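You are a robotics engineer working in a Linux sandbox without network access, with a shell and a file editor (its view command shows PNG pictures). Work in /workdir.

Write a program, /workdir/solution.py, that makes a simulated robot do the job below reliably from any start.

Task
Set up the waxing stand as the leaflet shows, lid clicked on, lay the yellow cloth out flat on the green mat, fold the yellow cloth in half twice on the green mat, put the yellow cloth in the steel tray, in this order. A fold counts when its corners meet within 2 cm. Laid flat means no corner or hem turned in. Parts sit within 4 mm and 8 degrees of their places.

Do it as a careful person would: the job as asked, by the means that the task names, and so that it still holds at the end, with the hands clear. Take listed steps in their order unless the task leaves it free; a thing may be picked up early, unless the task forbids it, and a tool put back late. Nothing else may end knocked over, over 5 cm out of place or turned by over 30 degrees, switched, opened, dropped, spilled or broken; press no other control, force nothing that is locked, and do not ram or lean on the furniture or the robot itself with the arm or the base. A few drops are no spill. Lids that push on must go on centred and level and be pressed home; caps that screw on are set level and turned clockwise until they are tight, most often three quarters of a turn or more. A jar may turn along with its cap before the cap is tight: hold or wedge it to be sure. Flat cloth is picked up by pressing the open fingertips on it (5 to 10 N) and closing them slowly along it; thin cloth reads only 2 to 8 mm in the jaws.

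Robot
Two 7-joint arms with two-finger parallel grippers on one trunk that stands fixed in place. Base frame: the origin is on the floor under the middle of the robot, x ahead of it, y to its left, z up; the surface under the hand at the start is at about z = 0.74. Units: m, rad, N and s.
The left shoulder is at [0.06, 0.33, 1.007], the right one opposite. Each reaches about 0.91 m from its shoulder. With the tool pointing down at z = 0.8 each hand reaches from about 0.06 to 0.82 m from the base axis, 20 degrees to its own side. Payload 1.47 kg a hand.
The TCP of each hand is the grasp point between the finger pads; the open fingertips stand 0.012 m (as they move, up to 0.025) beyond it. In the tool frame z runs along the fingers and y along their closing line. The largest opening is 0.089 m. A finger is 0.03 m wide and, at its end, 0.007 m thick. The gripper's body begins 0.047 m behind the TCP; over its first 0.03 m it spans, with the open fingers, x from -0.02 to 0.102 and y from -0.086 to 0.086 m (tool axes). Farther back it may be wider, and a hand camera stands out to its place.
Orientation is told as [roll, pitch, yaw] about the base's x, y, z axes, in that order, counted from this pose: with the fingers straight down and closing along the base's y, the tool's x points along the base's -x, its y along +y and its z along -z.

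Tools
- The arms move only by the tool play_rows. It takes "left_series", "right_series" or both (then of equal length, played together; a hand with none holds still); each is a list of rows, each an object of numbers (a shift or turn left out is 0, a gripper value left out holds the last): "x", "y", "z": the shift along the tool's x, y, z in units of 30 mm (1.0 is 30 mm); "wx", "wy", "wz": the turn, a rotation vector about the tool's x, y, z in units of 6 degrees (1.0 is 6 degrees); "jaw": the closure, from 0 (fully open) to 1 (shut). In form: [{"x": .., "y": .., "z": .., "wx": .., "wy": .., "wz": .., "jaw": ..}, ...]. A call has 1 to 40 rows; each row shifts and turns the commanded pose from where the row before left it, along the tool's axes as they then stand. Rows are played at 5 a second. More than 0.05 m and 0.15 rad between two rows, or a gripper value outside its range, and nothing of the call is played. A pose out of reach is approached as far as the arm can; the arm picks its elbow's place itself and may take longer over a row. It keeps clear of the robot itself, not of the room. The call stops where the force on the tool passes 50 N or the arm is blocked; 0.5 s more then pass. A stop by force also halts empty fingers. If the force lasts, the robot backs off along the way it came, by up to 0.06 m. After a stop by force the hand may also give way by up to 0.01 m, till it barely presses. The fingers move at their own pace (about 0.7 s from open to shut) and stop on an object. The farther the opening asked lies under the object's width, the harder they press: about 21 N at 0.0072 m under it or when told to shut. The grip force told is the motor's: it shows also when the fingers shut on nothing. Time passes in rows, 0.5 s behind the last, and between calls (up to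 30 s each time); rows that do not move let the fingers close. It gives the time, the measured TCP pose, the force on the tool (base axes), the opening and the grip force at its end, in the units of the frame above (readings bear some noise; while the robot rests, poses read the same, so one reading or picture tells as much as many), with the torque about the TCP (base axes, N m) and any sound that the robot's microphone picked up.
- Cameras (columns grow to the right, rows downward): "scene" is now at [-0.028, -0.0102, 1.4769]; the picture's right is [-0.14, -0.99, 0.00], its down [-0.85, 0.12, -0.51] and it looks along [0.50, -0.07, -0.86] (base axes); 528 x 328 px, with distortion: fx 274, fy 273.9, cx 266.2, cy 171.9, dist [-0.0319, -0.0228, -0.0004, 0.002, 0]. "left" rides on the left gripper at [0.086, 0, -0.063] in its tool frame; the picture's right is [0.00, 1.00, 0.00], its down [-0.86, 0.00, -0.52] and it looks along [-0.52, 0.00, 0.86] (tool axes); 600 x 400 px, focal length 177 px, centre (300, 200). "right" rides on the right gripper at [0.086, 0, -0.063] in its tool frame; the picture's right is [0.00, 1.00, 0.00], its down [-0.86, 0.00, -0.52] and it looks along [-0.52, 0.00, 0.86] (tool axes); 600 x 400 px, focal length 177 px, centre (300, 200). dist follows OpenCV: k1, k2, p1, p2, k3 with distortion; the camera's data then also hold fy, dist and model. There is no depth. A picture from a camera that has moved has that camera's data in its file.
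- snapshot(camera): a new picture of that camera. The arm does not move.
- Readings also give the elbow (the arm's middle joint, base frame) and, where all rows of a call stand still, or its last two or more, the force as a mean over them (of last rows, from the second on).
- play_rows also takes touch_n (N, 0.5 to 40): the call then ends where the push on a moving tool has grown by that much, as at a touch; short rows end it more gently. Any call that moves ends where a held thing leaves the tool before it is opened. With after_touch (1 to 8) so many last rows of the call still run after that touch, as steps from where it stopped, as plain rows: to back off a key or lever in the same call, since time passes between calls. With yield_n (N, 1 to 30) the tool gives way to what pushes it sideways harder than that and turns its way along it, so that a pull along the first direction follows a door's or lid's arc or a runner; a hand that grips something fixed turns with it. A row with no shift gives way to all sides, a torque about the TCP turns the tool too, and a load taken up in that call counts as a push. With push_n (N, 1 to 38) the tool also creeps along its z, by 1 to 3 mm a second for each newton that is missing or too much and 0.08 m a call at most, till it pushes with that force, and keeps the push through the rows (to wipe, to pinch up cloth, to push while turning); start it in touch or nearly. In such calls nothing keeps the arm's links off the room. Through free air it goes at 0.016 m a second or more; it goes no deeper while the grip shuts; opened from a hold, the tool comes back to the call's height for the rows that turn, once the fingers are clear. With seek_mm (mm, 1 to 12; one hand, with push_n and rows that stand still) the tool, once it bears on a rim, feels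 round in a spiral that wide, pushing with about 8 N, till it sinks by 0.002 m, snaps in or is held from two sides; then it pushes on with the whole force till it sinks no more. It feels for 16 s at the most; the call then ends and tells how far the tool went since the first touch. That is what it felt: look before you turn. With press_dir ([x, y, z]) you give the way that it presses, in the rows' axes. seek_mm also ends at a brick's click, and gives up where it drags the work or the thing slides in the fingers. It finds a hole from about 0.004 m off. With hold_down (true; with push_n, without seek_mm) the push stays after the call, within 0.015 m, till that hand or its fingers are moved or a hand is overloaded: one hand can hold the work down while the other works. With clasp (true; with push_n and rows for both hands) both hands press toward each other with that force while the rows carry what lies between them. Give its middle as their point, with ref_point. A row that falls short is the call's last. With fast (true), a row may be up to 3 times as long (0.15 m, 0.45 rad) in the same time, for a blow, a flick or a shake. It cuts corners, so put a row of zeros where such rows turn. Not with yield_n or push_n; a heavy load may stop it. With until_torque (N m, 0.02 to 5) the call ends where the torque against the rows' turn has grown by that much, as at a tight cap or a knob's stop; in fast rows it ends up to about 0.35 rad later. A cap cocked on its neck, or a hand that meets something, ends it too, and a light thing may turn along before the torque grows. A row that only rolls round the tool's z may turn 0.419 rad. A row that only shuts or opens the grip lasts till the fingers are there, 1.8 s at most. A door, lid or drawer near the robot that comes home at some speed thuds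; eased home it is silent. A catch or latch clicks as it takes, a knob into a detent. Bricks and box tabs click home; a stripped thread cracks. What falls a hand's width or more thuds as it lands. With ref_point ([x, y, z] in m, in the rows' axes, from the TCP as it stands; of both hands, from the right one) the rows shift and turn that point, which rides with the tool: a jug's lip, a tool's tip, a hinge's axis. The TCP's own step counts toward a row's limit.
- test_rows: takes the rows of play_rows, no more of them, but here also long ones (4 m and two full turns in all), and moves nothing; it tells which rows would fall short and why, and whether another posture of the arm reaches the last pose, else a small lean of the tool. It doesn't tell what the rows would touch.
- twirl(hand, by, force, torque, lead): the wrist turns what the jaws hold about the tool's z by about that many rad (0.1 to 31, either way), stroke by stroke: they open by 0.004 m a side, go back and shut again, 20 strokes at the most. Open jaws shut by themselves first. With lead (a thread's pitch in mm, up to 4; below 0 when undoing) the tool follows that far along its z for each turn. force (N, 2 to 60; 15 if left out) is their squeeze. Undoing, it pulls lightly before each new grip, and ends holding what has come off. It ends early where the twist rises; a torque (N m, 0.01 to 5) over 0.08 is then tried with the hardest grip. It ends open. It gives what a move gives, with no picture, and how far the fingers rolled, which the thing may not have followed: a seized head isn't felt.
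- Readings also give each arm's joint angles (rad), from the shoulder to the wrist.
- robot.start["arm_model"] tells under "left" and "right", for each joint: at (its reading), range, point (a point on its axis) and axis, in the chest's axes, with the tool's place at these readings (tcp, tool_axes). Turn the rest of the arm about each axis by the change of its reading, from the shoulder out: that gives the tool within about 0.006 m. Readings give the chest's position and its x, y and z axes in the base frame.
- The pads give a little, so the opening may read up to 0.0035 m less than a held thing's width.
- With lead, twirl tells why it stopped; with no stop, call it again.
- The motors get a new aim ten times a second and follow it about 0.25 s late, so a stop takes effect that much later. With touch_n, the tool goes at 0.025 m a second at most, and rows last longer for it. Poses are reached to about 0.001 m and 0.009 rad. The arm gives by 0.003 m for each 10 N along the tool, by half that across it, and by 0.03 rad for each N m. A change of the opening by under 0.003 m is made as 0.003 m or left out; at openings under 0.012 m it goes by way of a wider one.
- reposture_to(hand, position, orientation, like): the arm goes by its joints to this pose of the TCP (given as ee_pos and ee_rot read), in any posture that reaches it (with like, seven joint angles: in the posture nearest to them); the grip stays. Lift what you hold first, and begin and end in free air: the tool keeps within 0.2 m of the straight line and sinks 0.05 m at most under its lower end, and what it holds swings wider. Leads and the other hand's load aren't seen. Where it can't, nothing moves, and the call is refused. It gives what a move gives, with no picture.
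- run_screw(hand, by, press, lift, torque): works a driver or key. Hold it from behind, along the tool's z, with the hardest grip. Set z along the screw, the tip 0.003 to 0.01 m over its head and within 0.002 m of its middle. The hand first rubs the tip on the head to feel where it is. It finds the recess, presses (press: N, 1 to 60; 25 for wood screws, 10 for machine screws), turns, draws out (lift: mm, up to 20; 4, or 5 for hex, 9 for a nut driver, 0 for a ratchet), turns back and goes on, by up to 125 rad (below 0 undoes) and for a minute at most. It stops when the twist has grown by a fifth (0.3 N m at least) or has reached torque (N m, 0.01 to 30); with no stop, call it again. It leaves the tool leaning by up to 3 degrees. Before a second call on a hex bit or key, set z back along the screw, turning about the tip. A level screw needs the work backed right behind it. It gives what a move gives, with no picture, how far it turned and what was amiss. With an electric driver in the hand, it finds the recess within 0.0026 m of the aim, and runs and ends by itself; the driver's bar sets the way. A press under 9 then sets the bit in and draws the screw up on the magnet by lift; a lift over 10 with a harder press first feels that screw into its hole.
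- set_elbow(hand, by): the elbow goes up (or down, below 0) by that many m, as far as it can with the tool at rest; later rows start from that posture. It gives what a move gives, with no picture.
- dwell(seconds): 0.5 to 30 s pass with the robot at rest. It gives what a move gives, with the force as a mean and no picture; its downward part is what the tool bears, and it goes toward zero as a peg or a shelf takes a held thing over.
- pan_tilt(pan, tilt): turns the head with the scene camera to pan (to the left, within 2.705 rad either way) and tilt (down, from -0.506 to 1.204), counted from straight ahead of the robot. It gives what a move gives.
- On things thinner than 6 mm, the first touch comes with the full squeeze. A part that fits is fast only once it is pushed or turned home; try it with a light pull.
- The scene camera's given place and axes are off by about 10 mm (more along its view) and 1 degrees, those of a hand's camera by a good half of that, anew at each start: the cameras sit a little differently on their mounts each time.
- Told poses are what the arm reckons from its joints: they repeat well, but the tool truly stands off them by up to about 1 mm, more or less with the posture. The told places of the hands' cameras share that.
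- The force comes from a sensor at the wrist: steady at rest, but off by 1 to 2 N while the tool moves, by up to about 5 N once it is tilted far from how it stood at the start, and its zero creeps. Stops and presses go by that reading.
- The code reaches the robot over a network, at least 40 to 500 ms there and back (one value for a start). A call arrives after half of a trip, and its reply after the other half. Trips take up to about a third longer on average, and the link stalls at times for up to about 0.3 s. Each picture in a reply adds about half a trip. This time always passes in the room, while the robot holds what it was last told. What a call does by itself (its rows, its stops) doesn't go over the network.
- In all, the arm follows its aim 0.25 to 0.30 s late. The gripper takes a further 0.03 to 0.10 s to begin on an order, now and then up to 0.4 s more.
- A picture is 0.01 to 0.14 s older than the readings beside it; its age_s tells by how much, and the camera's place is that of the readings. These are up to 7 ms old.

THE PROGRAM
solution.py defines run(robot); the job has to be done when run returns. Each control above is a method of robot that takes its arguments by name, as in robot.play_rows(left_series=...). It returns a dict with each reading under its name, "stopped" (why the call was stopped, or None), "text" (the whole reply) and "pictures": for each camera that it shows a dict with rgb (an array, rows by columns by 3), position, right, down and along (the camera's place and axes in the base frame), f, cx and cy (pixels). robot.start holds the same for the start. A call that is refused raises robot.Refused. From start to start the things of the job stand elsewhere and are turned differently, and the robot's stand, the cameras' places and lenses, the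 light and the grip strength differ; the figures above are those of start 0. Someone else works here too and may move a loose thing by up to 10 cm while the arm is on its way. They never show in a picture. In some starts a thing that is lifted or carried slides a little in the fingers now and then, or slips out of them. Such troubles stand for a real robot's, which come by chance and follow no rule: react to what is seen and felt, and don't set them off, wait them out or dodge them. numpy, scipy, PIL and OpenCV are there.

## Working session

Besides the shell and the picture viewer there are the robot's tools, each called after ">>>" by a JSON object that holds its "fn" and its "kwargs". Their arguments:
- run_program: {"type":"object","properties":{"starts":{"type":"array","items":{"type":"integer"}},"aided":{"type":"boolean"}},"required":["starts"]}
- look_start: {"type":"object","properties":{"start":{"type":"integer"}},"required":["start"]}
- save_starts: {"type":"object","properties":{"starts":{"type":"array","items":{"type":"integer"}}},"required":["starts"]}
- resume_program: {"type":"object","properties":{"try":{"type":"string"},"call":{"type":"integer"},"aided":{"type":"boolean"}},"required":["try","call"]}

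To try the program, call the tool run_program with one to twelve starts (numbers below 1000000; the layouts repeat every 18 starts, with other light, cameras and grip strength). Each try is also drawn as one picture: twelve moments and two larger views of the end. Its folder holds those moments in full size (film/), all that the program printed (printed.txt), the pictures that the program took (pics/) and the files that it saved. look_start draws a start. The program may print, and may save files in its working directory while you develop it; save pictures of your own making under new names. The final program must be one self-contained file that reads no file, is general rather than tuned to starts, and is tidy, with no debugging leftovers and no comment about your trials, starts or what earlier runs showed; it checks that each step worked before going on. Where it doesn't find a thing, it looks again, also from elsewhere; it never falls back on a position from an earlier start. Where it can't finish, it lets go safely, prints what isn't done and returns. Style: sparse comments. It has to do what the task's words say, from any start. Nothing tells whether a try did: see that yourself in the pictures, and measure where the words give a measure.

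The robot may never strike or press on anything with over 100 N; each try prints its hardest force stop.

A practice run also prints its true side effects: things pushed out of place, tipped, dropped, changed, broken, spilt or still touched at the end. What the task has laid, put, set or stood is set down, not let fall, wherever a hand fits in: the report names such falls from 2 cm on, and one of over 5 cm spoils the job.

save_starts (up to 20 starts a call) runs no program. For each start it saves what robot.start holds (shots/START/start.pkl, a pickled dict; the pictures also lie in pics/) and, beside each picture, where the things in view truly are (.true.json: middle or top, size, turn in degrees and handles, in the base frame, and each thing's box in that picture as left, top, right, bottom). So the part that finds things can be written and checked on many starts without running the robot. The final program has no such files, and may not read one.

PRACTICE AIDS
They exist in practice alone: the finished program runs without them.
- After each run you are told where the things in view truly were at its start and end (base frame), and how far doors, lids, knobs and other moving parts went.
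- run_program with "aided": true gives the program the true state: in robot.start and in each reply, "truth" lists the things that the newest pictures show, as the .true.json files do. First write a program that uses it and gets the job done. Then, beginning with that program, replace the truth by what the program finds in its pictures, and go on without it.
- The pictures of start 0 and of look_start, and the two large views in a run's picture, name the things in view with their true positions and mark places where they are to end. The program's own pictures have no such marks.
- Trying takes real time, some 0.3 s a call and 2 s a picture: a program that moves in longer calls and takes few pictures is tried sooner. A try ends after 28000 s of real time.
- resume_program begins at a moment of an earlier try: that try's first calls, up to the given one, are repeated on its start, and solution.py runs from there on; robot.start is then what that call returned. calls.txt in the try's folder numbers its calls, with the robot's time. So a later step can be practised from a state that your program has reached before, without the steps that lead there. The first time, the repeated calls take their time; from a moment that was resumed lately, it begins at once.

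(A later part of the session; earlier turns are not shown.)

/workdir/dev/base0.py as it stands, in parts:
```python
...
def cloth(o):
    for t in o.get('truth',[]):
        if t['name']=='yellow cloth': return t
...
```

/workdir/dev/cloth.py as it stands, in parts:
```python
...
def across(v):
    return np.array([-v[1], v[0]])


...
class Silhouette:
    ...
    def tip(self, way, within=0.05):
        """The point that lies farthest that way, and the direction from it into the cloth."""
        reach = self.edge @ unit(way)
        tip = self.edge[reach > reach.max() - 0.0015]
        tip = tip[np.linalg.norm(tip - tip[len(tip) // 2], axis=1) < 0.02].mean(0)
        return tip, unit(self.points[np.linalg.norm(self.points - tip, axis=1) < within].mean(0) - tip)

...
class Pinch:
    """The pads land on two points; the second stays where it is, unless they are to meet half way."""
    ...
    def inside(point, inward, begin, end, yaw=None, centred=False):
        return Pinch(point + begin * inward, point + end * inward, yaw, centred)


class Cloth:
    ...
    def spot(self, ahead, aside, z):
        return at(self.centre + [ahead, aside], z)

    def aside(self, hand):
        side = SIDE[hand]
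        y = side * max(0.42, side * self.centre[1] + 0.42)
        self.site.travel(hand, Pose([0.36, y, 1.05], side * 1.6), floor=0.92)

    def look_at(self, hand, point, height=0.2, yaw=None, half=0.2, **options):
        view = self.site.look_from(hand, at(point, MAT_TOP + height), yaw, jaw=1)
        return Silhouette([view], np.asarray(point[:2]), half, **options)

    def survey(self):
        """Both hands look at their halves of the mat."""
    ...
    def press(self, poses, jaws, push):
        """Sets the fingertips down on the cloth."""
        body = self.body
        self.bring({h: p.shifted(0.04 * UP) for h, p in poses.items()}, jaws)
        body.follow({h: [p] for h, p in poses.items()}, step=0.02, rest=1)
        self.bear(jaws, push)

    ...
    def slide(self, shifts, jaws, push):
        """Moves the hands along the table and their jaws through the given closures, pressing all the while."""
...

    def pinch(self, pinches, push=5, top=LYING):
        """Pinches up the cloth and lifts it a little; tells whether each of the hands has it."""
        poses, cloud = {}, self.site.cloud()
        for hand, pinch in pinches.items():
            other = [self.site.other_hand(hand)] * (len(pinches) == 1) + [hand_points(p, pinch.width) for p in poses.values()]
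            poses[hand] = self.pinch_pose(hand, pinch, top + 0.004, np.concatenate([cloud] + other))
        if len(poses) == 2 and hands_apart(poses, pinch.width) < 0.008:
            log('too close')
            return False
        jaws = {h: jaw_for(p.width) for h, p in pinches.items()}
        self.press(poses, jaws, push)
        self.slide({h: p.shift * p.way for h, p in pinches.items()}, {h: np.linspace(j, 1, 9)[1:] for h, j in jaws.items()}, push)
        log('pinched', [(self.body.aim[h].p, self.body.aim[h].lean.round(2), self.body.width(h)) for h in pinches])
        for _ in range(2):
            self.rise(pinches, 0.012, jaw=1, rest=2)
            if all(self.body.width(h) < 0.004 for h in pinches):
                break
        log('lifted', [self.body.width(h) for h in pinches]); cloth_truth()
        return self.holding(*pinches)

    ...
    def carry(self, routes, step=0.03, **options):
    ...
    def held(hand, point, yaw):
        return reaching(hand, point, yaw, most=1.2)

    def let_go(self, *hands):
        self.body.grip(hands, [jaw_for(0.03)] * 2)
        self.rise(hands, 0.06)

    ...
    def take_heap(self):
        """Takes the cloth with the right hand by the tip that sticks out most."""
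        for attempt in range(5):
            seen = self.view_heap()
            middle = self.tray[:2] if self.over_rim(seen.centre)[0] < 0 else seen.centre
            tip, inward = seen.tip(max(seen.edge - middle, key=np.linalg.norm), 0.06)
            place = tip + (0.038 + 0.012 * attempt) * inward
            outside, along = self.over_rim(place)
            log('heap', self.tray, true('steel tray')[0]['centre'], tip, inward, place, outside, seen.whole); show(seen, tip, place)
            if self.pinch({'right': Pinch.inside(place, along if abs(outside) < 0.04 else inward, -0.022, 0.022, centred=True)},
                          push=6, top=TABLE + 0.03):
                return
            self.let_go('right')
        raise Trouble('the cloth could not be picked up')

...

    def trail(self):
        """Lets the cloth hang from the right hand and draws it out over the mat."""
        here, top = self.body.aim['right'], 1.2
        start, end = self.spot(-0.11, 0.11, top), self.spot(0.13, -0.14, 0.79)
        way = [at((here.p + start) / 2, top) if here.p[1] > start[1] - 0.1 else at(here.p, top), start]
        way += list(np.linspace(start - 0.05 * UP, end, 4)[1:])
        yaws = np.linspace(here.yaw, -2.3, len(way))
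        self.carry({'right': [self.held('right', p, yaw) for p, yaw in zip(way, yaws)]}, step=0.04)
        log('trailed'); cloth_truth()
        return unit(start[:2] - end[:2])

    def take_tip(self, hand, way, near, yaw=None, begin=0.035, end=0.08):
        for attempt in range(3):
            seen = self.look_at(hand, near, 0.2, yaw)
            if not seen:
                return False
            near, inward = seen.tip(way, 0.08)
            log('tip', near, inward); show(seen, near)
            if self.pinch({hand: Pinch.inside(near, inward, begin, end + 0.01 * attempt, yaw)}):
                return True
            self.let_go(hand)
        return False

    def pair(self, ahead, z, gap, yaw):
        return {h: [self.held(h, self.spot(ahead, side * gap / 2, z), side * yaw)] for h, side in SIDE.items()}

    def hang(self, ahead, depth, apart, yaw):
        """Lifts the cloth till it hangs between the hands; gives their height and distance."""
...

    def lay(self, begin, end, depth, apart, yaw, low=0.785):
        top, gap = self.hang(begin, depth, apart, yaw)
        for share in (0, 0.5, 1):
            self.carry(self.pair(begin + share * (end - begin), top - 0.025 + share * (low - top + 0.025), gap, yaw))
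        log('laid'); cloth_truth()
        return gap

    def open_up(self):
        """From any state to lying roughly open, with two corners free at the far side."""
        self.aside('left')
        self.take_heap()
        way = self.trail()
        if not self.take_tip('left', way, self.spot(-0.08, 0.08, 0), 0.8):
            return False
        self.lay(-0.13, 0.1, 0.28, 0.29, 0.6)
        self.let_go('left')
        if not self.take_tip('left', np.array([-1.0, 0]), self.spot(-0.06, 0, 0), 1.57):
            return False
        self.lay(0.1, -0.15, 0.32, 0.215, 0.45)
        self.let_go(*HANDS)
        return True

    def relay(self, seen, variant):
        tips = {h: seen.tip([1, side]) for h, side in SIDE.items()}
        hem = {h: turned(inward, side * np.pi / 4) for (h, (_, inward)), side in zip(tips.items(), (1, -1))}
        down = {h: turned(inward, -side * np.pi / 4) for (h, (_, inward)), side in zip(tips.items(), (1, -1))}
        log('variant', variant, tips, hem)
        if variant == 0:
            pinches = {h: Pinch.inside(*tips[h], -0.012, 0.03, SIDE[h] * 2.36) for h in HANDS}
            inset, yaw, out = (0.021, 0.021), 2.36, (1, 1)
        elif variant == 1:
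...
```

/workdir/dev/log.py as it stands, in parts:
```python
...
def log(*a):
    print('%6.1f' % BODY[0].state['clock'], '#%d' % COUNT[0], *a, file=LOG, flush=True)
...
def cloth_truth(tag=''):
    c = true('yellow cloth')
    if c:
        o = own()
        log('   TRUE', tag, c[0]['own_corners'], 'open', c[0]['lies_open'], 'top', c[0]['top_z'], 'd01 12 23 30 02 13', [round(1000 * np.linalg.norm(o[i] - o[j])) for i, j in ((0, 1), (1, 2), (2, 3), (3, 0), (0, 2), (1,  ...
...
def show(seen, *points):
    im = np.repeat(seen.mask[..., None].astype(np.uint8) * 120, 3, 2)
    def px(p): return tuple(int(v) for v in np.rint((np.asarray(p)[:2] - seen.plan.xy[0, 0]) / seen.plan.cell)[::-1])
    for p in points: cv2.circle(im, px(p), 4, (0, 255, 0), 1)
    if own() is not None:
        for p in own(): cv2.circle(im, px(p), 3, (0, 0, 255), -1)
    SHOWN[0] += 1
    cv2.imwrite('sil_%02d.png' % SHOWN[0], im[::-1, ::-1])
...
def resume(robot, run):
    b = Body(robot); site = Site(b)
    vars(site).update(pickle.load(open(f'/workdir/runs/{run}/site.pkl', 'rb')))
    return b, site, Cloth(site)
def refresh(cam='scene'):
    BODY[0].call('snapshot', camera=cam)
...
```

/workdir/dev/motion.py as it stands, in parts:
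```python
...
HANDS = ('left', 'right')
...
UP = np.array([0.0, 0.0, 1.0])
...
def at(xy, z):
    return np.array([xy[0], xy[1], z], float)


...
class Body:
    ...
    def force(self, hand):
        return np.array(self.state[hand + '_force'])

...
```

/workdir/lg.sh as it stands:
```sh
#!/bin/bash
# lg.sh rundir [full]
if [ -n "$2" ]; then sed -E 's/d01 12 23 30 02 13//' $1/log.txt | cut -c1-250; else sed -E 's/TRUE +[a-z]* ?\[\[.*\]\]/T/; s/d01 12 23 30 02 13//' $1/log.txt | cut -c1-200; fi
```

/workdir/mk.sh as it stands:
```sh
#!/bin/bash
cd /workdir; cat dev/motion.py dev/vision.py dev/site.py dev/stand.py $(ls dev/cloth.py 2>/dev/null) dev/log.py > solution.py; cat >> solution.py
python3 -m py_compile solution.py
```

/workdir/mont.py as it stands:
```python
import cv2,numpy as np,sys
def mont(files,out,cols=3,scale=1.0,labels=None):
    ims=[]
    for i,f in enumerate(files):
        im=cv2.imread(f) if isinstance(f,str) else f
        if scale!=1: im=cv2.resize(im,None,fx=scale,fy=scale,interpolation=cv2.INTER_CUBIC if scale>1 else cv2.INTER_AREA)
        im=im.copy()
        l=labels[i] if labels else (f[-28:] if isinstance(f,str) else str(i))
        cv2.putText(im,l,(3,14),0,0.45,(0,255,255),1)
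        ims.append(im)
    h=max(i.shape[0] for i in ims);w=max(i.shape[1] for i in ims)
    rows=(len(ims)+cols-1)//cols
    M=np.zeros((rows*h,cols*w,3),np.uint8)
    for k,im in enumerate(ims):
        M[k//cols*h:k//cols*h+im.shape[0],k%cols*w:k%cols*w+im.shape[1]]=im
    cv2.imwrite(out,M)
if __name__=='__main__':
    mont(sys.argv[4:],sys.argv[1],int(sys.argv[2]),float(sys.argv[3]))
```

View /workdir/v/a.png

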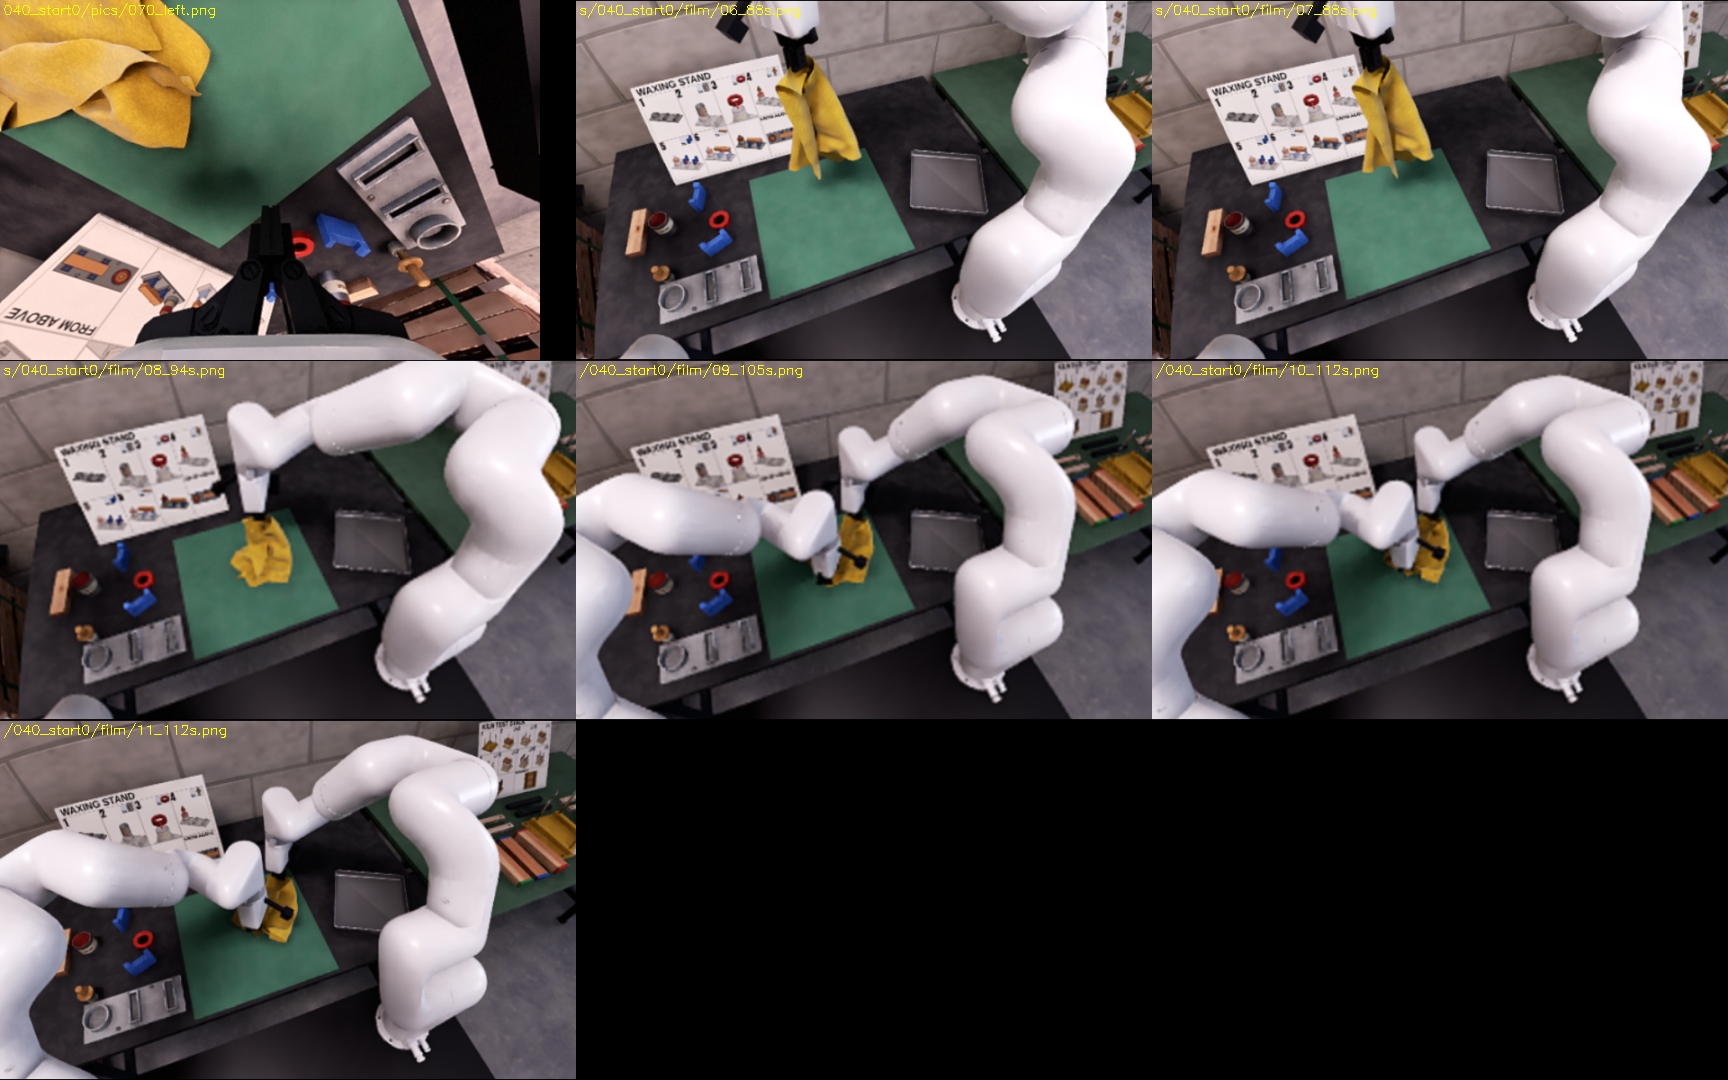

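```bash
cd /workdir; python3 - <<'E'
s=open('dev/cloth.py').read()
a=s.index("    def trail(self):");b=s.index("    def take_tip(")
s=s[:a]+'''    def trail(self, end, low):
        """Lets the cloth hang from the right hand and draws it out over the mat, to the right."""
        here, ahead = self.body.aim['right'], np.interp(self.centre[0], (0.4, 0.65), (0.04, -0.08))
        start, end = self.spot(ahead, 0.13, 1.19), self.spot(ahead, end, low)
        way = [at((here.p + start) / 2 if here.p[1] > self.centre[1] - 0.2 else here.p, start[2]), start]
        way += list(np.linspace(start - 0.06 * UP, end, 4))
        yaws = np.interp(range(len(way)), (0, 1), (here.yaw, -1.0))
        self.carry({'right': [self.held('right', p, yaw) for p, yaw in zip(way, yaws)]}, step=0.04)
        log('trailed'); cloth_truth()
        return end[:2]

'''+s[b:]
a=s.index("    def lay(self");b=s.index("    def relay(")
s=s[:a]+'''    def lay(self, begin, end, depth, apart, yaw, low=0.785):
        begin, end = np.clip([begin, end], 0.23 - self.centre[0], [0.8, 0.9] - self.centre[0])
        top, gap = self.hang(begin, depth, apart, yaw)
        for share in (0, 0.5, 1):
            self.carry(self.pair(begin + share * (end - begin), top - 0.025 + share * (low - top + 0.025), gap, yaw))
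        log('laid'); cloth_truth()
        return gap

    def open_up(self):
        """From any state to lying roughly open, with two corners free at the far side."""
        self.aside('left')
        self.take_heap()
        hand = self.trail(-0.35, 0.84)
        if not self.take_tip('left', [0, 1], hand + [0, 0.3], 0.8, 0.015, 0.06):
            return False
        self.lay(-0.19, 0.12, 0.27, 0.33, 0.45)
        self.let_go('left')
        if not self.take_tip('left', [-1, 0], self.spot(-0.06, 0, 0), 1.57, 0.015, 0.06):
            return False
        self.lay(0.19, -0.18, 0.31, 0.24, 0.45)
        self.let_go(*HANDS)
        return True

'''+s[b:]
open('dev/cloth.py','w').write(s)
E
./mk.sh <<'E'
@guarded
def run(robot):
    b,site,c=resume(robot,'038_start0');refresh()
    hand = c.trail(-0.35,0.84)
    assert c.take_tip('left', [0, 1], hand + [0, 0.3], 0.8, 0.015, 0.06)
    c.lay(-0.19, 0.12, 0.27, 0.33, 0.45)
    c.let_go('left')
    assert c.take_tip('left', np.array([-1.0, 0]), c.spot(-0.06, 0, 0), 1.57, 0.015, 0.06)
    c.lay(0.19, -0.18, 0.31, 0.24, 0.45)
    c.let_go(*HANDS)
    c.survey();refresh()
E
```

```text
(no output)
```

>>> {"fn": "resume_program", "kwargs": {"try": "runs/039_start0", "call": 43, "aided": true}}

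```text
start 0: the program ran to its end; ended at 161 s after 42 calls; force stops 0; side effects: wax cloth is still touched; picture: runs/041_start0/film.png
truly, at the start (base frame, m): wax pot middle [0.537, 0.386, 0.769], turned -16.0 degrees; felt dauber middle [0.383, 0.382, 0.777], turned -5.0 degrees; billet rest middle [0.43, 0.245, 0.767], turned 23.0 degrees; billet rest middle [0.6, 0.287, 0.767], turned -104.0 degrees; sample billet middle [0.55, 0.465, 0.752], turned 175.0 degrees; pot lid middle [0.51, 0.237, 0.748], turned -161.0 degrees; yellow cloth middle [0.429, -0.445, 0.763], its own corners [[0.423, -0.402, 0.745], [0.339, -0.497, 0.774], [0.42, -0.467, 0.774], [0.565, -0.412, 0.741]], 28% lying open; green mat top [0.435, -0.055, 0.743], turned -90.0 degrees; wax tray top [0.403, -0.431, 0.744], turned -117.0 degrees; steel tray middle [0.403, -0.431, 0.752], turned -117.0 degrees; leaflet middle [0.789, 0.153, 0.873], turned -90.0 degrees
truly, at the end (base frame, m): wax pot middle [0.537, 0.386, 0.769], turned -16.0 degrees; felt dauber middle [0.383, 0.382, 0.777], turned -5.0 degrees; billet rest middle [0.43, 0.245, 0.767], turned 23.0 degrees; billet rest middle [0.6, 0.287, 0.767], turned -104.0 degrees; sample billet middle [0.55, 0.465, 0.752], turned 175.0 degrees; pot lid middle [0.51, 0.237, 0.748], turned -161.0 degrees; yellow cloth middle [0.534, -0.097, 0.75], its own corners [[0.434, -0.097, 0.747], [0.572, 0.105, 0.744], [0.428, -0.086, 0.755], [0.527, -0.248, 0.744]], 45% lying open; green mat top [0.435, -0.055, 0.743], turned -90.0 degrees; wax tray top [0.403, -0.431, 0.744], turned -117.0 degrees; steel tray middle [0.403, -0.431, 0.752], turned -117.0 degrees; leaflet middle [0.789, 0.153, 0.873], turned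 -90.0 degrees
```

```bash
cd /workdir; ./lg.sh runs/041_start0 1; python3 mont.py v/a.png 3 0.8 $(ls runs/041_start0/pics/*.png | tail -7)
```

```text
  98.5 #7 trailed
  98.5 #7    TRUE  [[0.456, -0.238, 0.744], [0.474, -0.093, 0.744], [0.382, -0.188, 0.744], [0.434, -0.412, 0.782]] open 0.42 top 0.829  [146, 132, 233, 179, 89, 324]
 103.6 #10 tip [ 0.4741 -0.0948] [-0.0209 -0.9998]
 114.3 #15 pinched [(array([ 0.4715, -0.1534,  0.7688]), array([0.01, 0.01]), 0.0044)]
 116.1 #16 lifted [0.0021]
 116.1 #16    TRUE  [[0.456, -0.24, 0.744], [0.473, -0.14, 0.744], [0.382, -0.188, 0.744], [0.435, -0.411, 0.782]] open 0.39 top 0.829  [101, 103, 232, 176, 90, 276]
 123.4 #19 hanging 0.33 room 0.095
 123.4 #19    TRUE  [[0.293, -0.098, 0.862], [0.257, 0.106, 1.009], [0.231, -0.068, 0.838], [0.227, -0.24, 0.995]] open 0.31 top 1.042  [254, 245, 233, 205, 73, 348]
 129.5 #24 laid
 129.5 #24    TRUE  [[0.432, -0.096, 0.744], [0.565, 0.105, 0.744], [0.368, -0.095, 0.744], [0.526, -0.248, 0.744]] open 0.51 top 0.773  [241, 281, 220, 179, 64, 355]
 135.6 #28 tip [ 0.3697 -0.0941] [0.9913 0.1316]
 144.7 #32 pinched [(array([ 0.4285, -0.0869,  0.7684]), array([ 0.  , -0.01]), 0.0)]
 146.0 #33 lifted [0.0]
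 146.0 #33    TRUE  [[0.433, -0.096, 0.744], [0.572, 0.105, 0.744], [0.377, -0.088, 0.744], [0.527, -0.248, 0.744]] open 0.5 top 0.773  [244, 274, 219, 179, 57, 356]
 150.8 #37 tip [ 0.378  -0.0886] [ 0.9989 -0.046 ]
 159.9 #41 pinched [(array([ 0.4471, -0.0919,  0.7692]), array([0.  , 0.01]), 0.0021)]
 161.2 #42 lifted [0.0021]
 161.2 #42    TRUE  [[0.434, -0.097, 0.747], [0.572, 0.105, 0.744], [0.428, -0.086, 0.755], [0.527, -0.248, 0.744]] open 0.45 top 0.773  [245, 239, 190, 177, 15, 356]
 161.2 #42 CRASH Traceback (most recent call last):
  File "solution.py", line 1420, in run
    try: f(robot)
         ~^^^^^^^
  File "solution.py", line 1432, in run
    c.lay(0.19, -0.18, 0.31, 0.24, 0.45)
    ~~~~~^^^^^^^^^^^^^^^^^^^^^^^^^^^^^^^
  File "solution.py", line 1270, in lay
    top, gap = self.hang(begin, depth, apart, yaw)
               ~~~~~~~~~^^^^^^^^^^^^^^^^^^^^^^^^^^
  File "solution.py", line 1260, in hang
    raise Slipped('the hands are in the way of each other')
<run_path>.Slipped: the hands are in the way of each other
```

View /workdir/v/a.png

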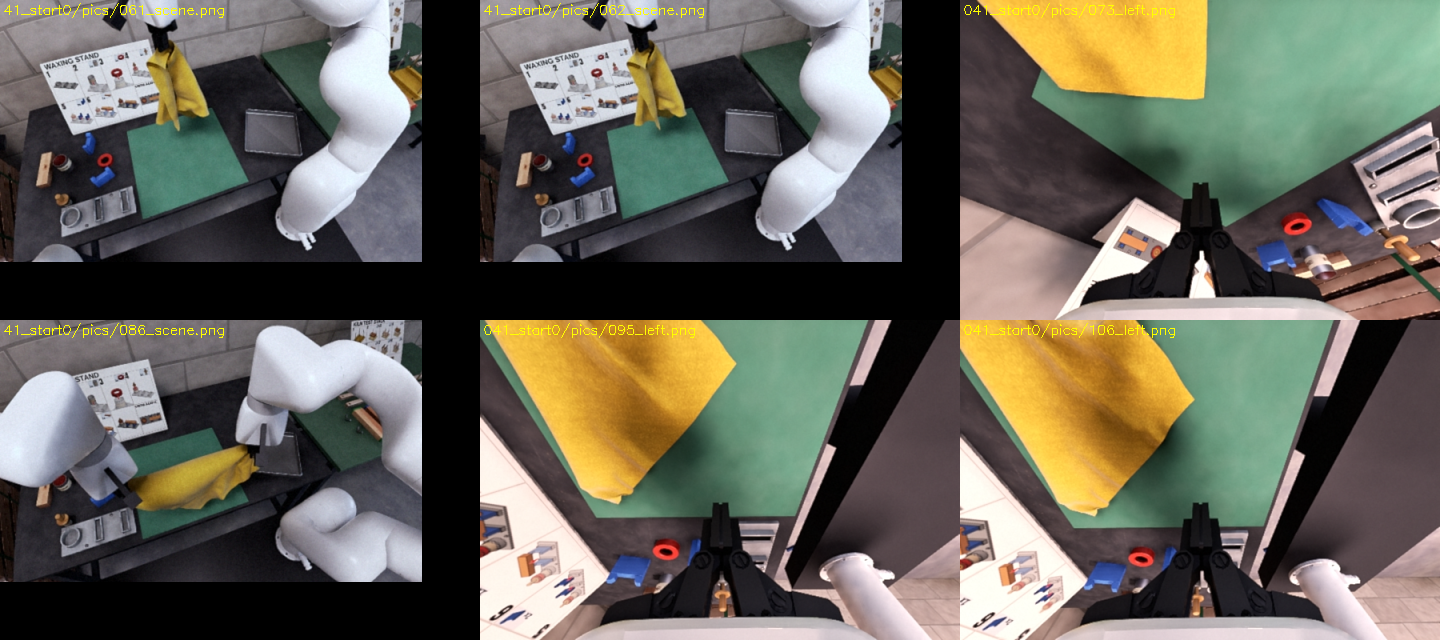

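```bash
cd /workdir; ls runs/037_start13/sil* runs/041_start0/sil*; python3 mont.py v/a.png 3 1 runs/037_start13/sil*.png $(ls runs/037_start13/pics/*left.png | tail -1) $(ls runs/037_start13/pics/*right.png | tail -1)
```

```text
runs/037_start13/sil_01.png
runs/037_start13/sil_02.png
runs/037_start13/sil_03.png
runs/041_start0/sil_01.png
runs/041_start0/sil_02.png
runs/041_start0/sil_03.png
```

View /workdir/v/a.png

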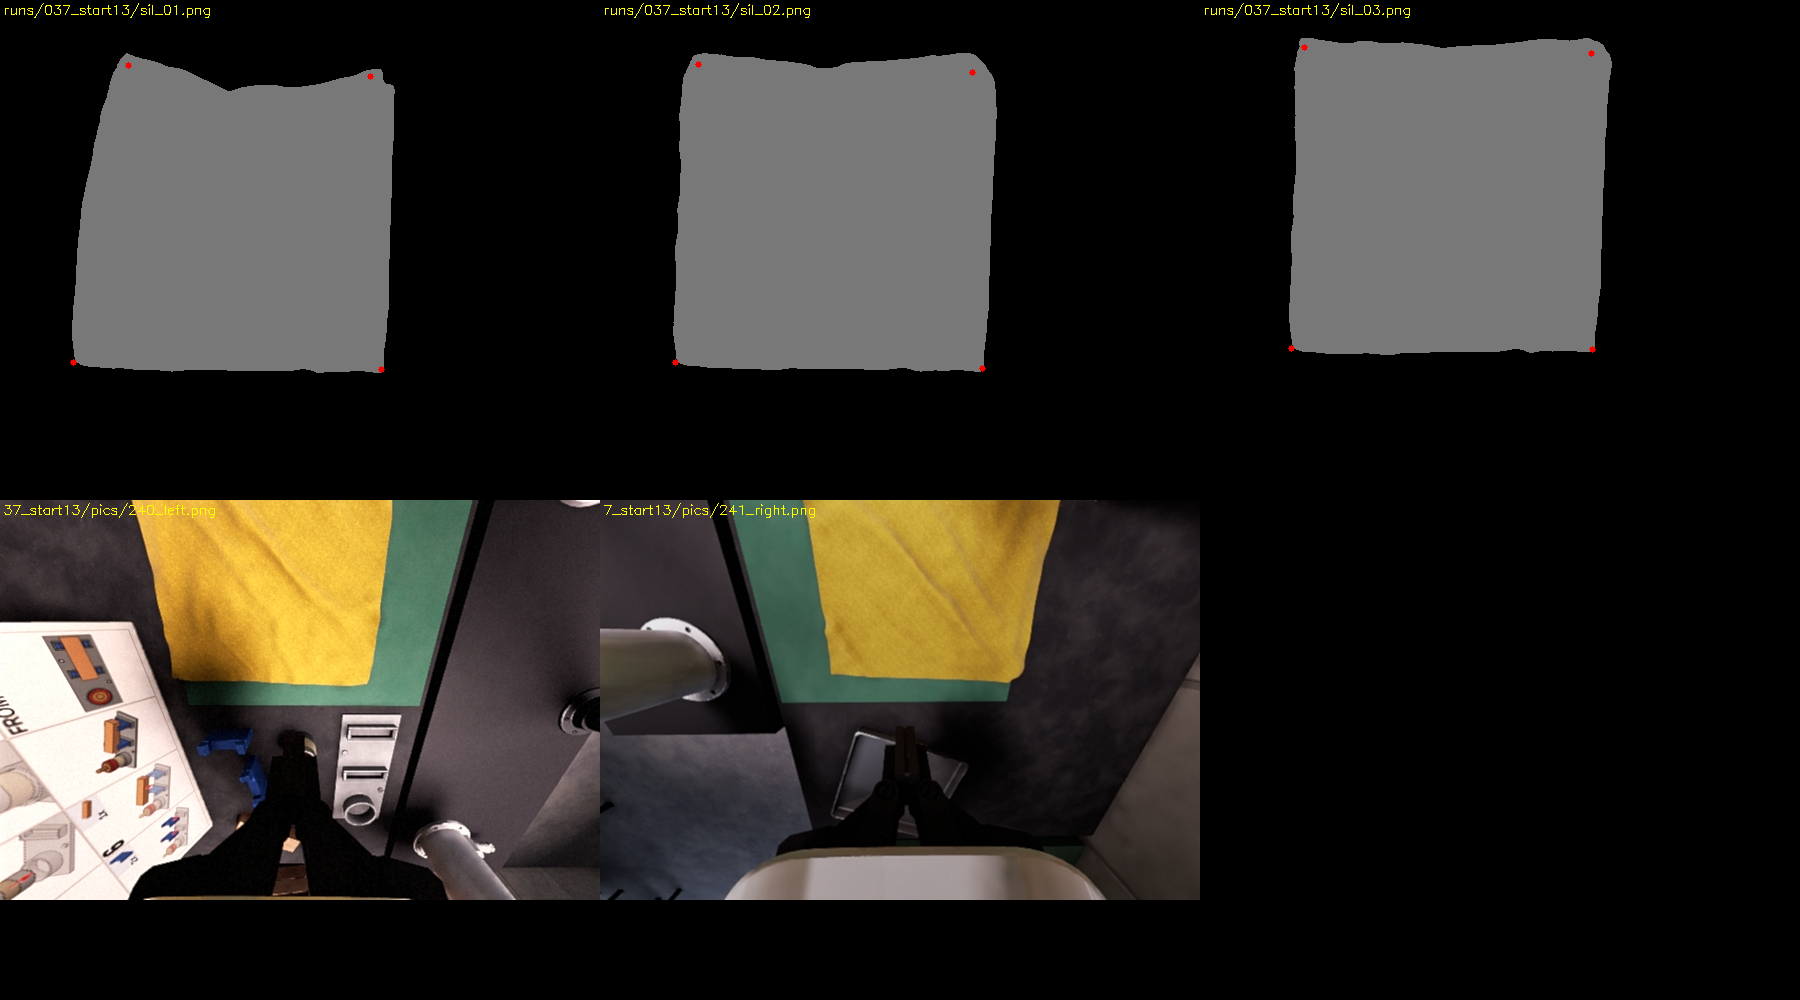

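```bash
cd /workdir; python3 - <<'E'
s=open('dev/cloth.py').read()
a=s.index("    def take_tip(");b=s.index("    def pair(")
s=s[:a]+'''    def take_tip(self, hand, way, near, yaw):
        for attempt in range(3):
            seen = self.look_at(hand, near, 0.2, yaw)
            if not seen:
                return False
            near, inward = seen.tip(way, 0.06)
            log('tip', near, inward); show(seen, near)
            place = near + (0.036 + 0.008 * attempt) * inward
            if self.pinch({hand: Pinch.inside(place, across(inward), -0.02, 0.02, yaw, centred=True)}):
                return True
            self.let_go(hand)
        return False

'''+s[b:]
s=s.replace("""        self.press(poses, jaws, push)
        self.slide({h: p.shift""","""        self.press(poses, jaws, push)
        log('pressed', [(self.body.force(h), np.array(self.body.state[h + '_torque']) @ self.body.aim[h].R) for h in poses])
        self.slide({h: p.shift""")
s=s.replace("def pinch(self, pinches, push=5,","def pinch(self, pinches, push=7,")
s=s.replace("(here.yaw, -1.0))","(here.yaw, -np.pi))")
s=s.replace("along if abs(outside) < 0.04 else inward, -0.022, 0.022, centred=True)},\n                          push=6, top","along if abs(outside) < 0.04 else across(inward), -0.022, 0.022, -np.pi, True)},\n                          top")
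s=s.replace("hand + [0, 0.3], 0.8, 0.015, 0.06)","hand + [0, 0.3], 4.7)").replace("0.27, 0.33, 0.45)","0.27, 0.35, np.pi)").replace("0, 0), 1.57, 0.015, 0.06)","0, 0), np.pi)").replace("0.31, 0.24, 0.45)","0.31, 0.25, np.pi)")
open('dev/cloth.py','w').write(s)
E
./mk.sh <<'E'
@guarded
def run(robot):
    b,site,c=resume(robot,'038_start0');refresh()
    assert c.open_up()
    c.survey();refresh()
E
```

```text
(no output)
```

>>> {"fn": "resume_program", "kwargs": {"try": "runs/038_start0", "call": 28, "aided": true}}

```text
start 0: the program ran to its end; ended at 179 s after 64 calls; force stops 0; side effects: none; picture: runs/042_start0/film.png
truly, at the start (base frame, m): wax pot middle [0.537, 0.386, 0.769], turned -16.0 degrees; felt dauber middle [0.383, 0.382, 0.777], turned -5.0 degrees; billet rest middle [0.43, 0.245, 0.767], turned 23.0 degrees; billet rest middle [0.6, 0.287, 0.767], turned -104.0 degrees; sample billet middle [0.55, 0.465, 0.752], turned 175.0 degrees; pot lid middle [0.51, 0.237, 0.748], turned -161.0 degrees; yellow cloth middle [0.429, -0.445, 0.763], its own corners [[0.423, -0.402, 0.745], [0.339, -0.497, 0.774], [0.42, -0.467, 0.774], [0.565, -0.412, 0.741]], 28% lying open; green mat top [0.435, -0.055, 0.743], turned -90.0 degrees; wax tray top [0.403, -0.431, 0.744], turned -117.0 degrees; steel tray middle [0.403, -0.431, 0.752], turned -117.0 degrees; leaflet middle [0.789, 0.153, 0.873], turned -90.0 degrees
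truly, at the end (base frame, m): wax pot middle [0.537, 0.386, 0.769], turned -16.0 degrees; felt dauber middle [0.383, 0.382, 0.777], turned -5.0 degrees; billet rest middle [0.43, 0.245, 0.767], turned 23.0 degrees; billet rest middle [0.6, 0.287, 0.767], turned -104.0 degrees; sample billet middle [0.55, 0.465, 0.752], turned 175.0 degrees; pot lid middle [0.51, 0.237, 0.748], turned -161.0 degrees; yellow cloth middle [0.371, -0.087, 0.747], its own corners [[0.229, 0.046, 0.763], [0.536, 0.052, 0.746], [0.507, -0.241, 0.745], [0.304, -0.17, 0.746]], 79% lying open; green mat top [0.435, -0.055, 0.743], turned -90.0 degrees; wax tray top [0.403, -0.431, 0.744], turned -117.0 degrees; steel tray middle [0.403, -0.431, 0.752], turned -117.0 degrees; leaflet middle [0.789, 0.153, 0.873], turned -90.0 degrees
```

```bash
cd /workdir; ./lg.sh runs/042_start0 1; python3 mont.py v/a.png 3 0.8 $(ls runs/042_start0/pics/*.png | tail -7) $(ls runs/042_start0/sil*.png | tail -1)
```

```text
  65.9 #6 heap [ 0.399  -0.4326 -0.474 ] [0.403, -0.431, 0.752] [ 0.5598 -0.4156] [-0.9387 -0.3448] [ 0.5242 -0.4287] 0.0006044980850991449 True
  73.5 #9 pressed [(array([0.2, 0. , 7. ]), array([-0.1433, -0.0166,  0.01  ]))]
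  76.6 #10 pinched [(array([ 0.5261, -0.4283,  0.7905]), array([0.01, 0.  ]), 0.0021)]
  77.9 #11 lifted [0.0021]
  77.9 #11    TRUE  [[0.423, -0.402, 0.745], [0.34, -0.497, 0.775], [0.423, -0.464, 0.773], [0.562, -0.418, 0.747]] open 0.27 top 0.798  [130, 89, 149, 140, 68, 237]
  91.7 #17 trailed
  91.7 #17    TRUE  [[0.464, -0.212, 0.748], [0.423, -0.085, 0.744], [0.496, -0.169, 0.759], [0.492, -0.386, 0.789]] open 0.43 top 0.828  [134, 112, 219, 181, 55, 312]
  98.0 #19 tip [ 0.4231 -0.0878] [ 0.0728 -0.9973]
 104.3 #22 pressed [(array([-2.9,  2.6,  7.7]), array([0.1288, 0.0188, 0.0309]))]
 108.2 #23 pinched [(array([ 0.4267, -0.1241,  0.7686]), array([ 0., -0.]), 0.0)]
 109.1 #24    >> play_rows ['stopped in row 3 (left hand): the held thing left the tool; the commanded pose is now the measured one']
 109.1 #24 lifted [0.0]
 109.1 #24    TRUE  [[0.465, -0.213, 0.747], [0.428, -0.083, 0.744], [0.497, -0.17, 0.758], [0.492, -0.386, 0.789]] open 0.42 top 0.829  [135, 112, 218, 180, 55, 313]
 113.9 #28 tip [ 0.4281 -0.0846] [ 0.0696 -0.9976]
 119.8 #31 pressed [(array([-3.2,  2.1,  7.3]), array([0.0358, 0.0627, 0.0199]))]
 127.4 #32 pinched [(array([ 0.4314, -0.1291,  0.769 ]), array([ 0.01, -0.  ]), 0.004)]
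 129.2 #33 lifted [0.0021]
 129.2 #33    TRUE  [[0.468, -0.212, 0.747], [0.432, -0.088, 0.751], [0.498, -0.169, 0.762], [0.492, -0.386, 0.789]] open 0.39 top 0.829  [129, 105, 219, 181, 55, 306]
 136.6 #36 hanging 0.327 room 0.166
 136.6 #36    TRUE  [[0.179, -0.066, 0.895], [0.296, 0.103, 1.026], [0.257, -0.06, 0.836], [0.286, -0.202, 1.004]] open 0.2 top 1.041  [244, 253, 222, 205, 98, 306]
 141.8 #40 laid
 141.8 #40    TRUE  [[0.376, -0.078, 0.763], [0.596, 0.109, 0.743], [0.37, -0.077, 0.744], [0.575, -0.209, 0.744]] open 0.38 top 0.773  [289, 293, 244, 239, 20, 319]
 147.4 #44 tip [ 0.3719 -0.0816] [ 0.9999 -0.0108]
 153.6 #47 pressed [(array([-0.7,  1.3,  6.1]), array([ 0.0597, -0.0702, -0.02  ]))]
 156.9 #48 pinched [(array([ 0.4097, -0.082 ,  0.7693]), array([ 0., -0.]), 0.0021)]
 158.2 #49 lifted [0.0021]
 158.2 #49    TRUE  [[0.374, -0.074, 0.768], [0.586, 0.116, 0.747], [0.372, -0.079, 0.744], [0.577, -0.209, 0.744]] open 0.38 top 0.772  [285, 290, 243, 245, 25, 325]
 164.6 #53 hanging 0.205 room 0.064
 164.6 #53    TRUE  [[0.602, 0.048, 1.08], [0.662, 0.087, 0.812], [0.659, -0.187, 0.802], [0.67, -0.163, 1.034]] open 0.09 top 1.082  [277, 274, 233, 226, 368, 334]
 171.0 #58 laid
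 171.0 #58    TRUE  [[0.235, 0.045, 0.775], [0.536, 0.052, 0.746], [0.507, -0.241, 0.745], [0.302, -0.17, 0.744]] open 0.77 top 0.775  [302, 294, 217, 227, 396, 323]
 178.1 #63 survey 0.803 True
 178.1 #63    TRUE  [[0.229, 0.046, 0.763], [0.536, 0.052, 0.746], [0.507, -0.241, 0.745], [0.304, -0.17, 0.746]] open 0.79 top 0.774  [308, 294, 215, 229, 400, 321]
```

View /workdir/v/a.png

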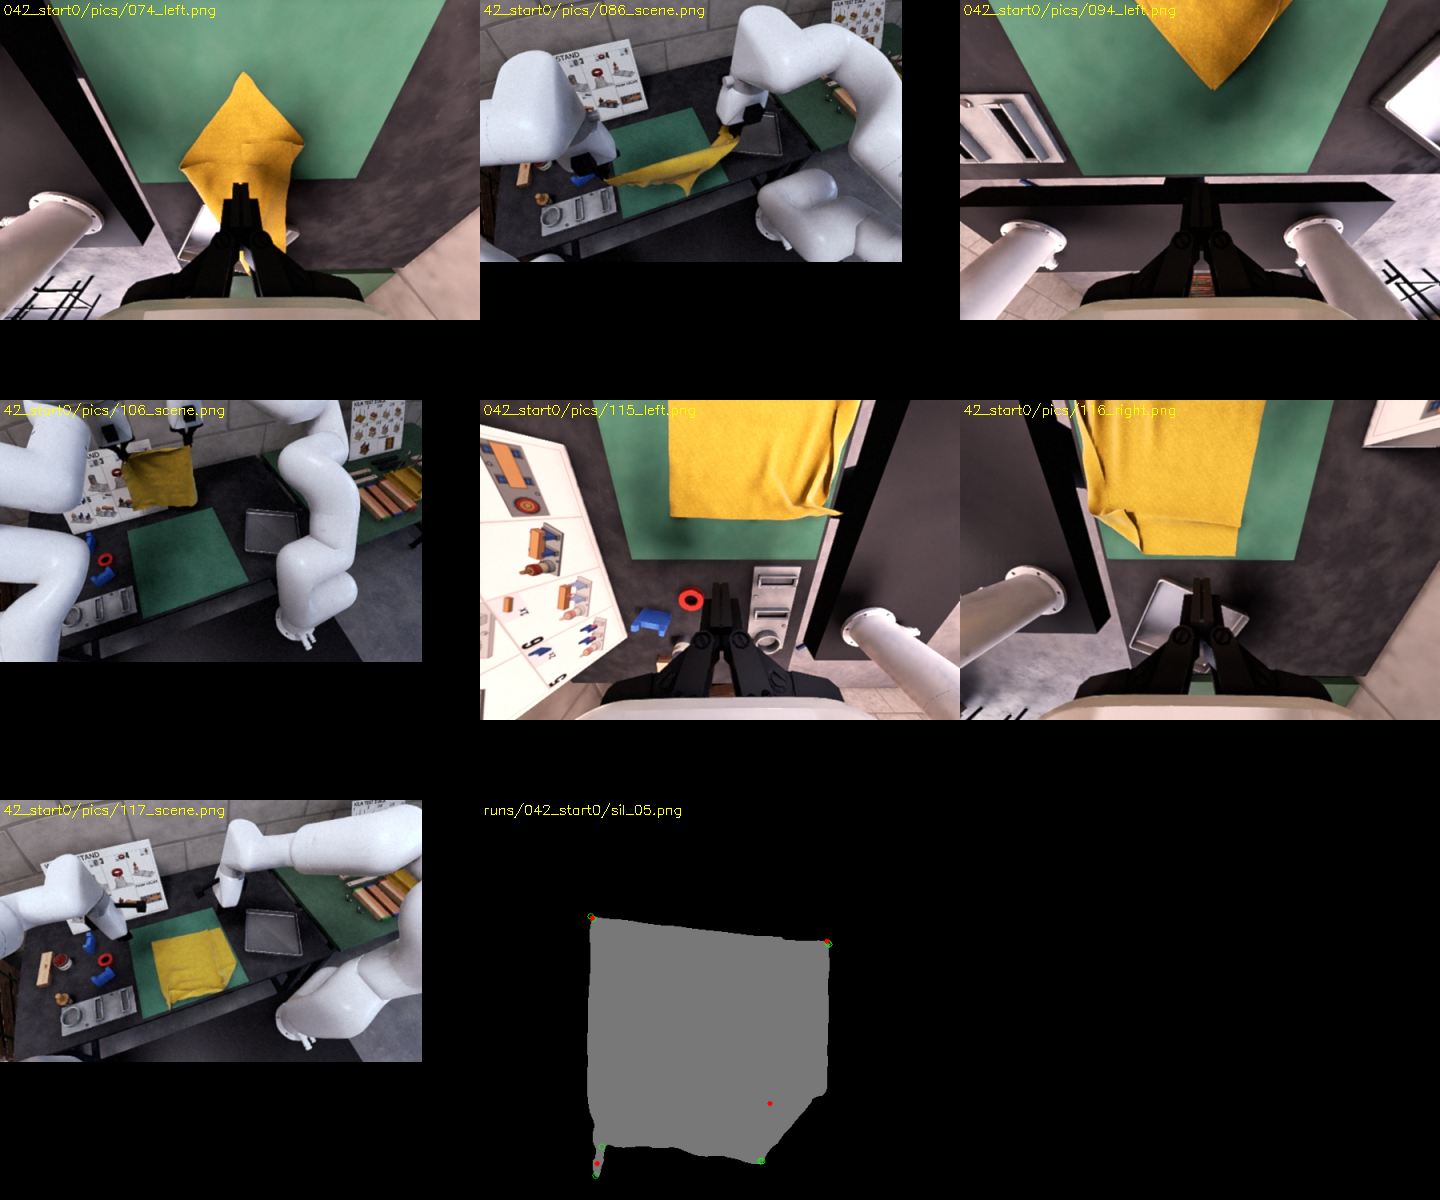

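```bash
cd /workdir; tail -4 runs/042_start0/calls.txt; python3 - <<'E'
s=open('dev/cloth.py').read()
s=s.replace("place = near + (0.036 + 0.008 * attempt) * inward","place = near + (0.042 + 0.008 * attempt) * inward")
open('dev/cloth.py','w').write(s)
E
cat > dev/run_var.py <<'E'
@guarded
def run(robot):
    b,site,c=resume(robot,'038_start0')
    seen=c.survey()
    assert c.relay(seen,VAR)
    c.survey()
E
(echo VAR=2; cat dev/run_var.py) | ./mk.sh
cat > sv.sh <<'E'
#!/bin/bash
# last survey of runs
cd /workdir; f=""; for r in "$@"; do d=$(ls -d runs/${r}* | head -1); f="$f $(ls $d/pics/*left.png | tail -1) $(ls $d/pics/*right.png | tail -1) $(ls $d/sil*.png | tail -1)"; done; python3 mont.py v/a.png 3 ${SC:-0.8} $f
E
chmod +x sv.sh
```

```text
89 178.1 s play_rows
90 178.2 s snapshot
91 178.4 s snapshot
92 178.7 s snapshot
```

>>> {"fn": "resume_program", "kwargs": {"try": "runs/042_start0", "call": 91, "aided": true}}

```text
start 0: the program ran to its end; ended at 216 s after 23 calls; force stops 0; side effects: none; picture: runs/043_start0/film.png
truly, at the start (base frame, m): wax pot middle [0.537, 0.386, 0.769], turned -16.0 degrees; felt dauber middle [0.383, 0.382, 0.777], turned -5.0 degrees; billet rest middle [0.43, 0.245, 0.767], turned 23.0 degrees; billet rest middle [0.6, 0.287, 0.767], turned -104.0 degrees; sample billet middle [0.55, 0.465, 0.752], turned 175.0 degrees; pot lid middle [0.51, 0.237, 0.748], turned -161.0 degrees; yellow cloth middle [0.429, -0.445, 0.763], its own corners [[0.423, -0.402, 0.745], [0.339, -0.497, 0.774], [0.42, -0.467, 0.774], [0.565, -0.412, 0.741]], 28% lying open; green mat top [0.435, -0.055, 0.743], turned -90.0 degrees; wax tray top [0.403, -0.431, 0.744], turned -117.0 degrees; steel tray middle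 [0.403, -0.431, 0.752], turned -117.0 degrees; leaflet middle [0.789, 0.153, 0.873], turned -90.0 degrees
truly, at the end (base frame, m): wax pot middle [0.537, 0.386, 0.769], turned -16.0 degrees; felt dauber middle [0.383, 0.382, 0.777], turned -5.0 degrees; billet rest middle [0.43, 0.245, 0.767], turned 23.0 degrees; billet rest middle [0.6, 0.287, 0.767], turned -104.0 degrees; sample billet middle [0.55, 0.465, 0.752], turned 175.0 degrees; pot lid middle [0.51, 0.237, 0.748], turned -161.0 degrees; yellow cloth middle [0.455, -0.066, 0.748], its own corners [[0.31, 0.092, 0.747], [0.607, 0.076, 0.746], [0.606, -0.208, 0.745], [0.312, -0.22, 0.751]], 86% lying open; green mat top [0.435, -0.055, 0.743], turned -90.0 degrees; wax tray top [0.403, -0.431, 0.744], turned -117.0 degrees; steel tray middle [0.403, -0.431, 0.752], turned -117.0 degrees; leaflet middle [0.789, 0.153, 0.873], turned -90.0 degrees
```

```bash
cd /workdir; ./lg.sh runs/043_start0 1; (echo VAR=1; cat dev/run_var.py) | ./mk.sh
```

```text
 180.2 #3 survey 0.806 True
 180.2 #3    TRUE  [[0.229, 0.046, 0.763], [0.536, 0.052, 0.746], [0.507, -0.241, 0.745], [0.304, -0.17, 0.746]] open 0.79 top 0.774  [308, 294, 215, 229, 400, 321]
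 180.2 #3 variant 2 {'left': (array([0.5351, 0.0514]), array([-0.759 , -0.6511])), 'right': (array([ 0.5054, -0.2411]), array([-0.6998,  0.7144]))} {'left': array([-0.0763, -0.9971]), 'right': array([0.0103, 0.9999])}
 188.4 #6 pressed [(array([-3. ,  2.1,  7.5]), array([ 0.185 , -0.0737, -0.0307])), (array([-1.6, -1.8,  7.8]), array([ 0.0086, -0.1101, -0.0002]))]
 191.0 #7 pinched [(array([ 0.5253, -0.0007,  0.7697]), array([0., 0.]), 0.0021), (array([ 0.5004, -0.1896,  0.7688]), array([ 0., -0.]), 0.0048)]
 192.3 #8 lifted [0.0021, 0.0021]
 192.3 #8    TRUE  [[0.238, 0.067, 0.756], [0.534, 0.008, 0.744], [0.509, -0.197, 0.745], [0.306, -0.17, 0.748]] open 0.72 top 0.775  [302, 207, 205, 247, 378, 289]
 197.6 #11 hanging 0.204 room 0.073
 197.6 #11    TRUE  [[0.23, 0.08, 0.804], [0.296, 0.045, 1.062], [0.296, -0.176, 1.066], [0.223, -0.212, 0.814]] open 0.19 top 1.087  [269, 221, 265, 292, 372, 365]
 203.7 #15 laid
 203.7 #15    TRUE  [[0.296, 0.091, 0.747], [0.606, 0.044, 0.757], [0.606, -0.175, 0.763], [0.3, -0.222, 0.751]] open 0.84 top 0.784  [314, 219, 310, 313, 409, 405]
 208.2 #18    TRUE down [[0.31, 0.092, 0.747], [0.606, 0.05, 0.744], [0.606, -0.178, 0.743], [0.312, -0.22, 0.751]] open 0.83 top 0.766  [299, 228, 297, 312, 401, 399]
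 215.8 #23 survey 0.881 True
 215.8 #23    TRUE  [[0.31, 0.092, 0.747], [0.607, 0.076, 0.746], [0.606, -0.208, 0.745], [0.312, -0.22, 0.751]] open 0.86 top 0.767  [297, 284, 294, 312, 421, 418]
```

>>> {"fn": "resume_program", "kwargs": {"try": "runs/042_start0", "call": 91, "aided": true}}

```text
start 0: the program ran to its end; ended at 216 s after 23 calls; force stops 0; side effects: none; picture: runs/044_start0/film.png
truly, at the start (base frame, m): wax pot middle [0.537, 0.386, 0.769], turned -16.0 degrees; felt dauber middle [0.383, 0.382, 0.777], turned -5.0 degrees; billet rest middle [0.43, 0.245, 0.767], turned 23.0 degrees; billet rest middle [0.6, 0.287, 0.767], turned -104.0 degrees; sample billet middle [0.55, 0.465, 0.752], turned 175.0 degrees; pot lid middle [0.51, 0.237, 0.748], turned -161.0 degrees; yellow cloth middle [0.429, -0.445, 0.763], its own corners [[0.423, -0.402, 0.745], [0.339, -0.497, 0.774], [0.42, -0.467, 0.774], [0.565, -0.412, 0.741]], 28% lying open; green mat top [0.435, -0.055, 0.743], turned -90.0 degrees; wax tray top [0.403, -0.431, 0.744], turned -117.0 degrees; steel tray middle [0.403, -0.431, 0.752], turned -117.0 degrees; leaflet middle [0.789, 0.153, 0.873], turned -90.0 degrees
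truly, at the end (base frame, m): wax pot middle [0.537, 0.386, 0.769], turned -16.0 degrees; felt dauber middle [0.383, 0.382, 0.777], turned -5.0 degrees; billet rest middle [0.43, 0.245, 0.767], turned 23.0 degrees; billet rest middle [0.6, 0.287, 0.767], turned -104.0 degrees; sample billet middle [0.55, 0.465, 0.752], turned 175.0 degrees; pot lid middle [0.51, 0.237, 0.748], turned -161.0 degrees; yellow cloth middle [0.453, -0.06, 0.745], its own corners [[0.299, 0.097, 0.748], [0.599, 0.087, 0.744], [0.59, -0.216, 0.744], [0.301, -0.214, 0.75]], 93% lying open; green mat top [0.435, -0.055, 0.743], turned -90.0 degrees; wax tray top [0.403, -0.431, 0.744], turned -117.0 degrees; steel tray middle [0.403, -0.431, 0.752], turned -117.0 degrees; leaflet middle [0.789, 0.153, 0.873], turned -90.0 degrees
```

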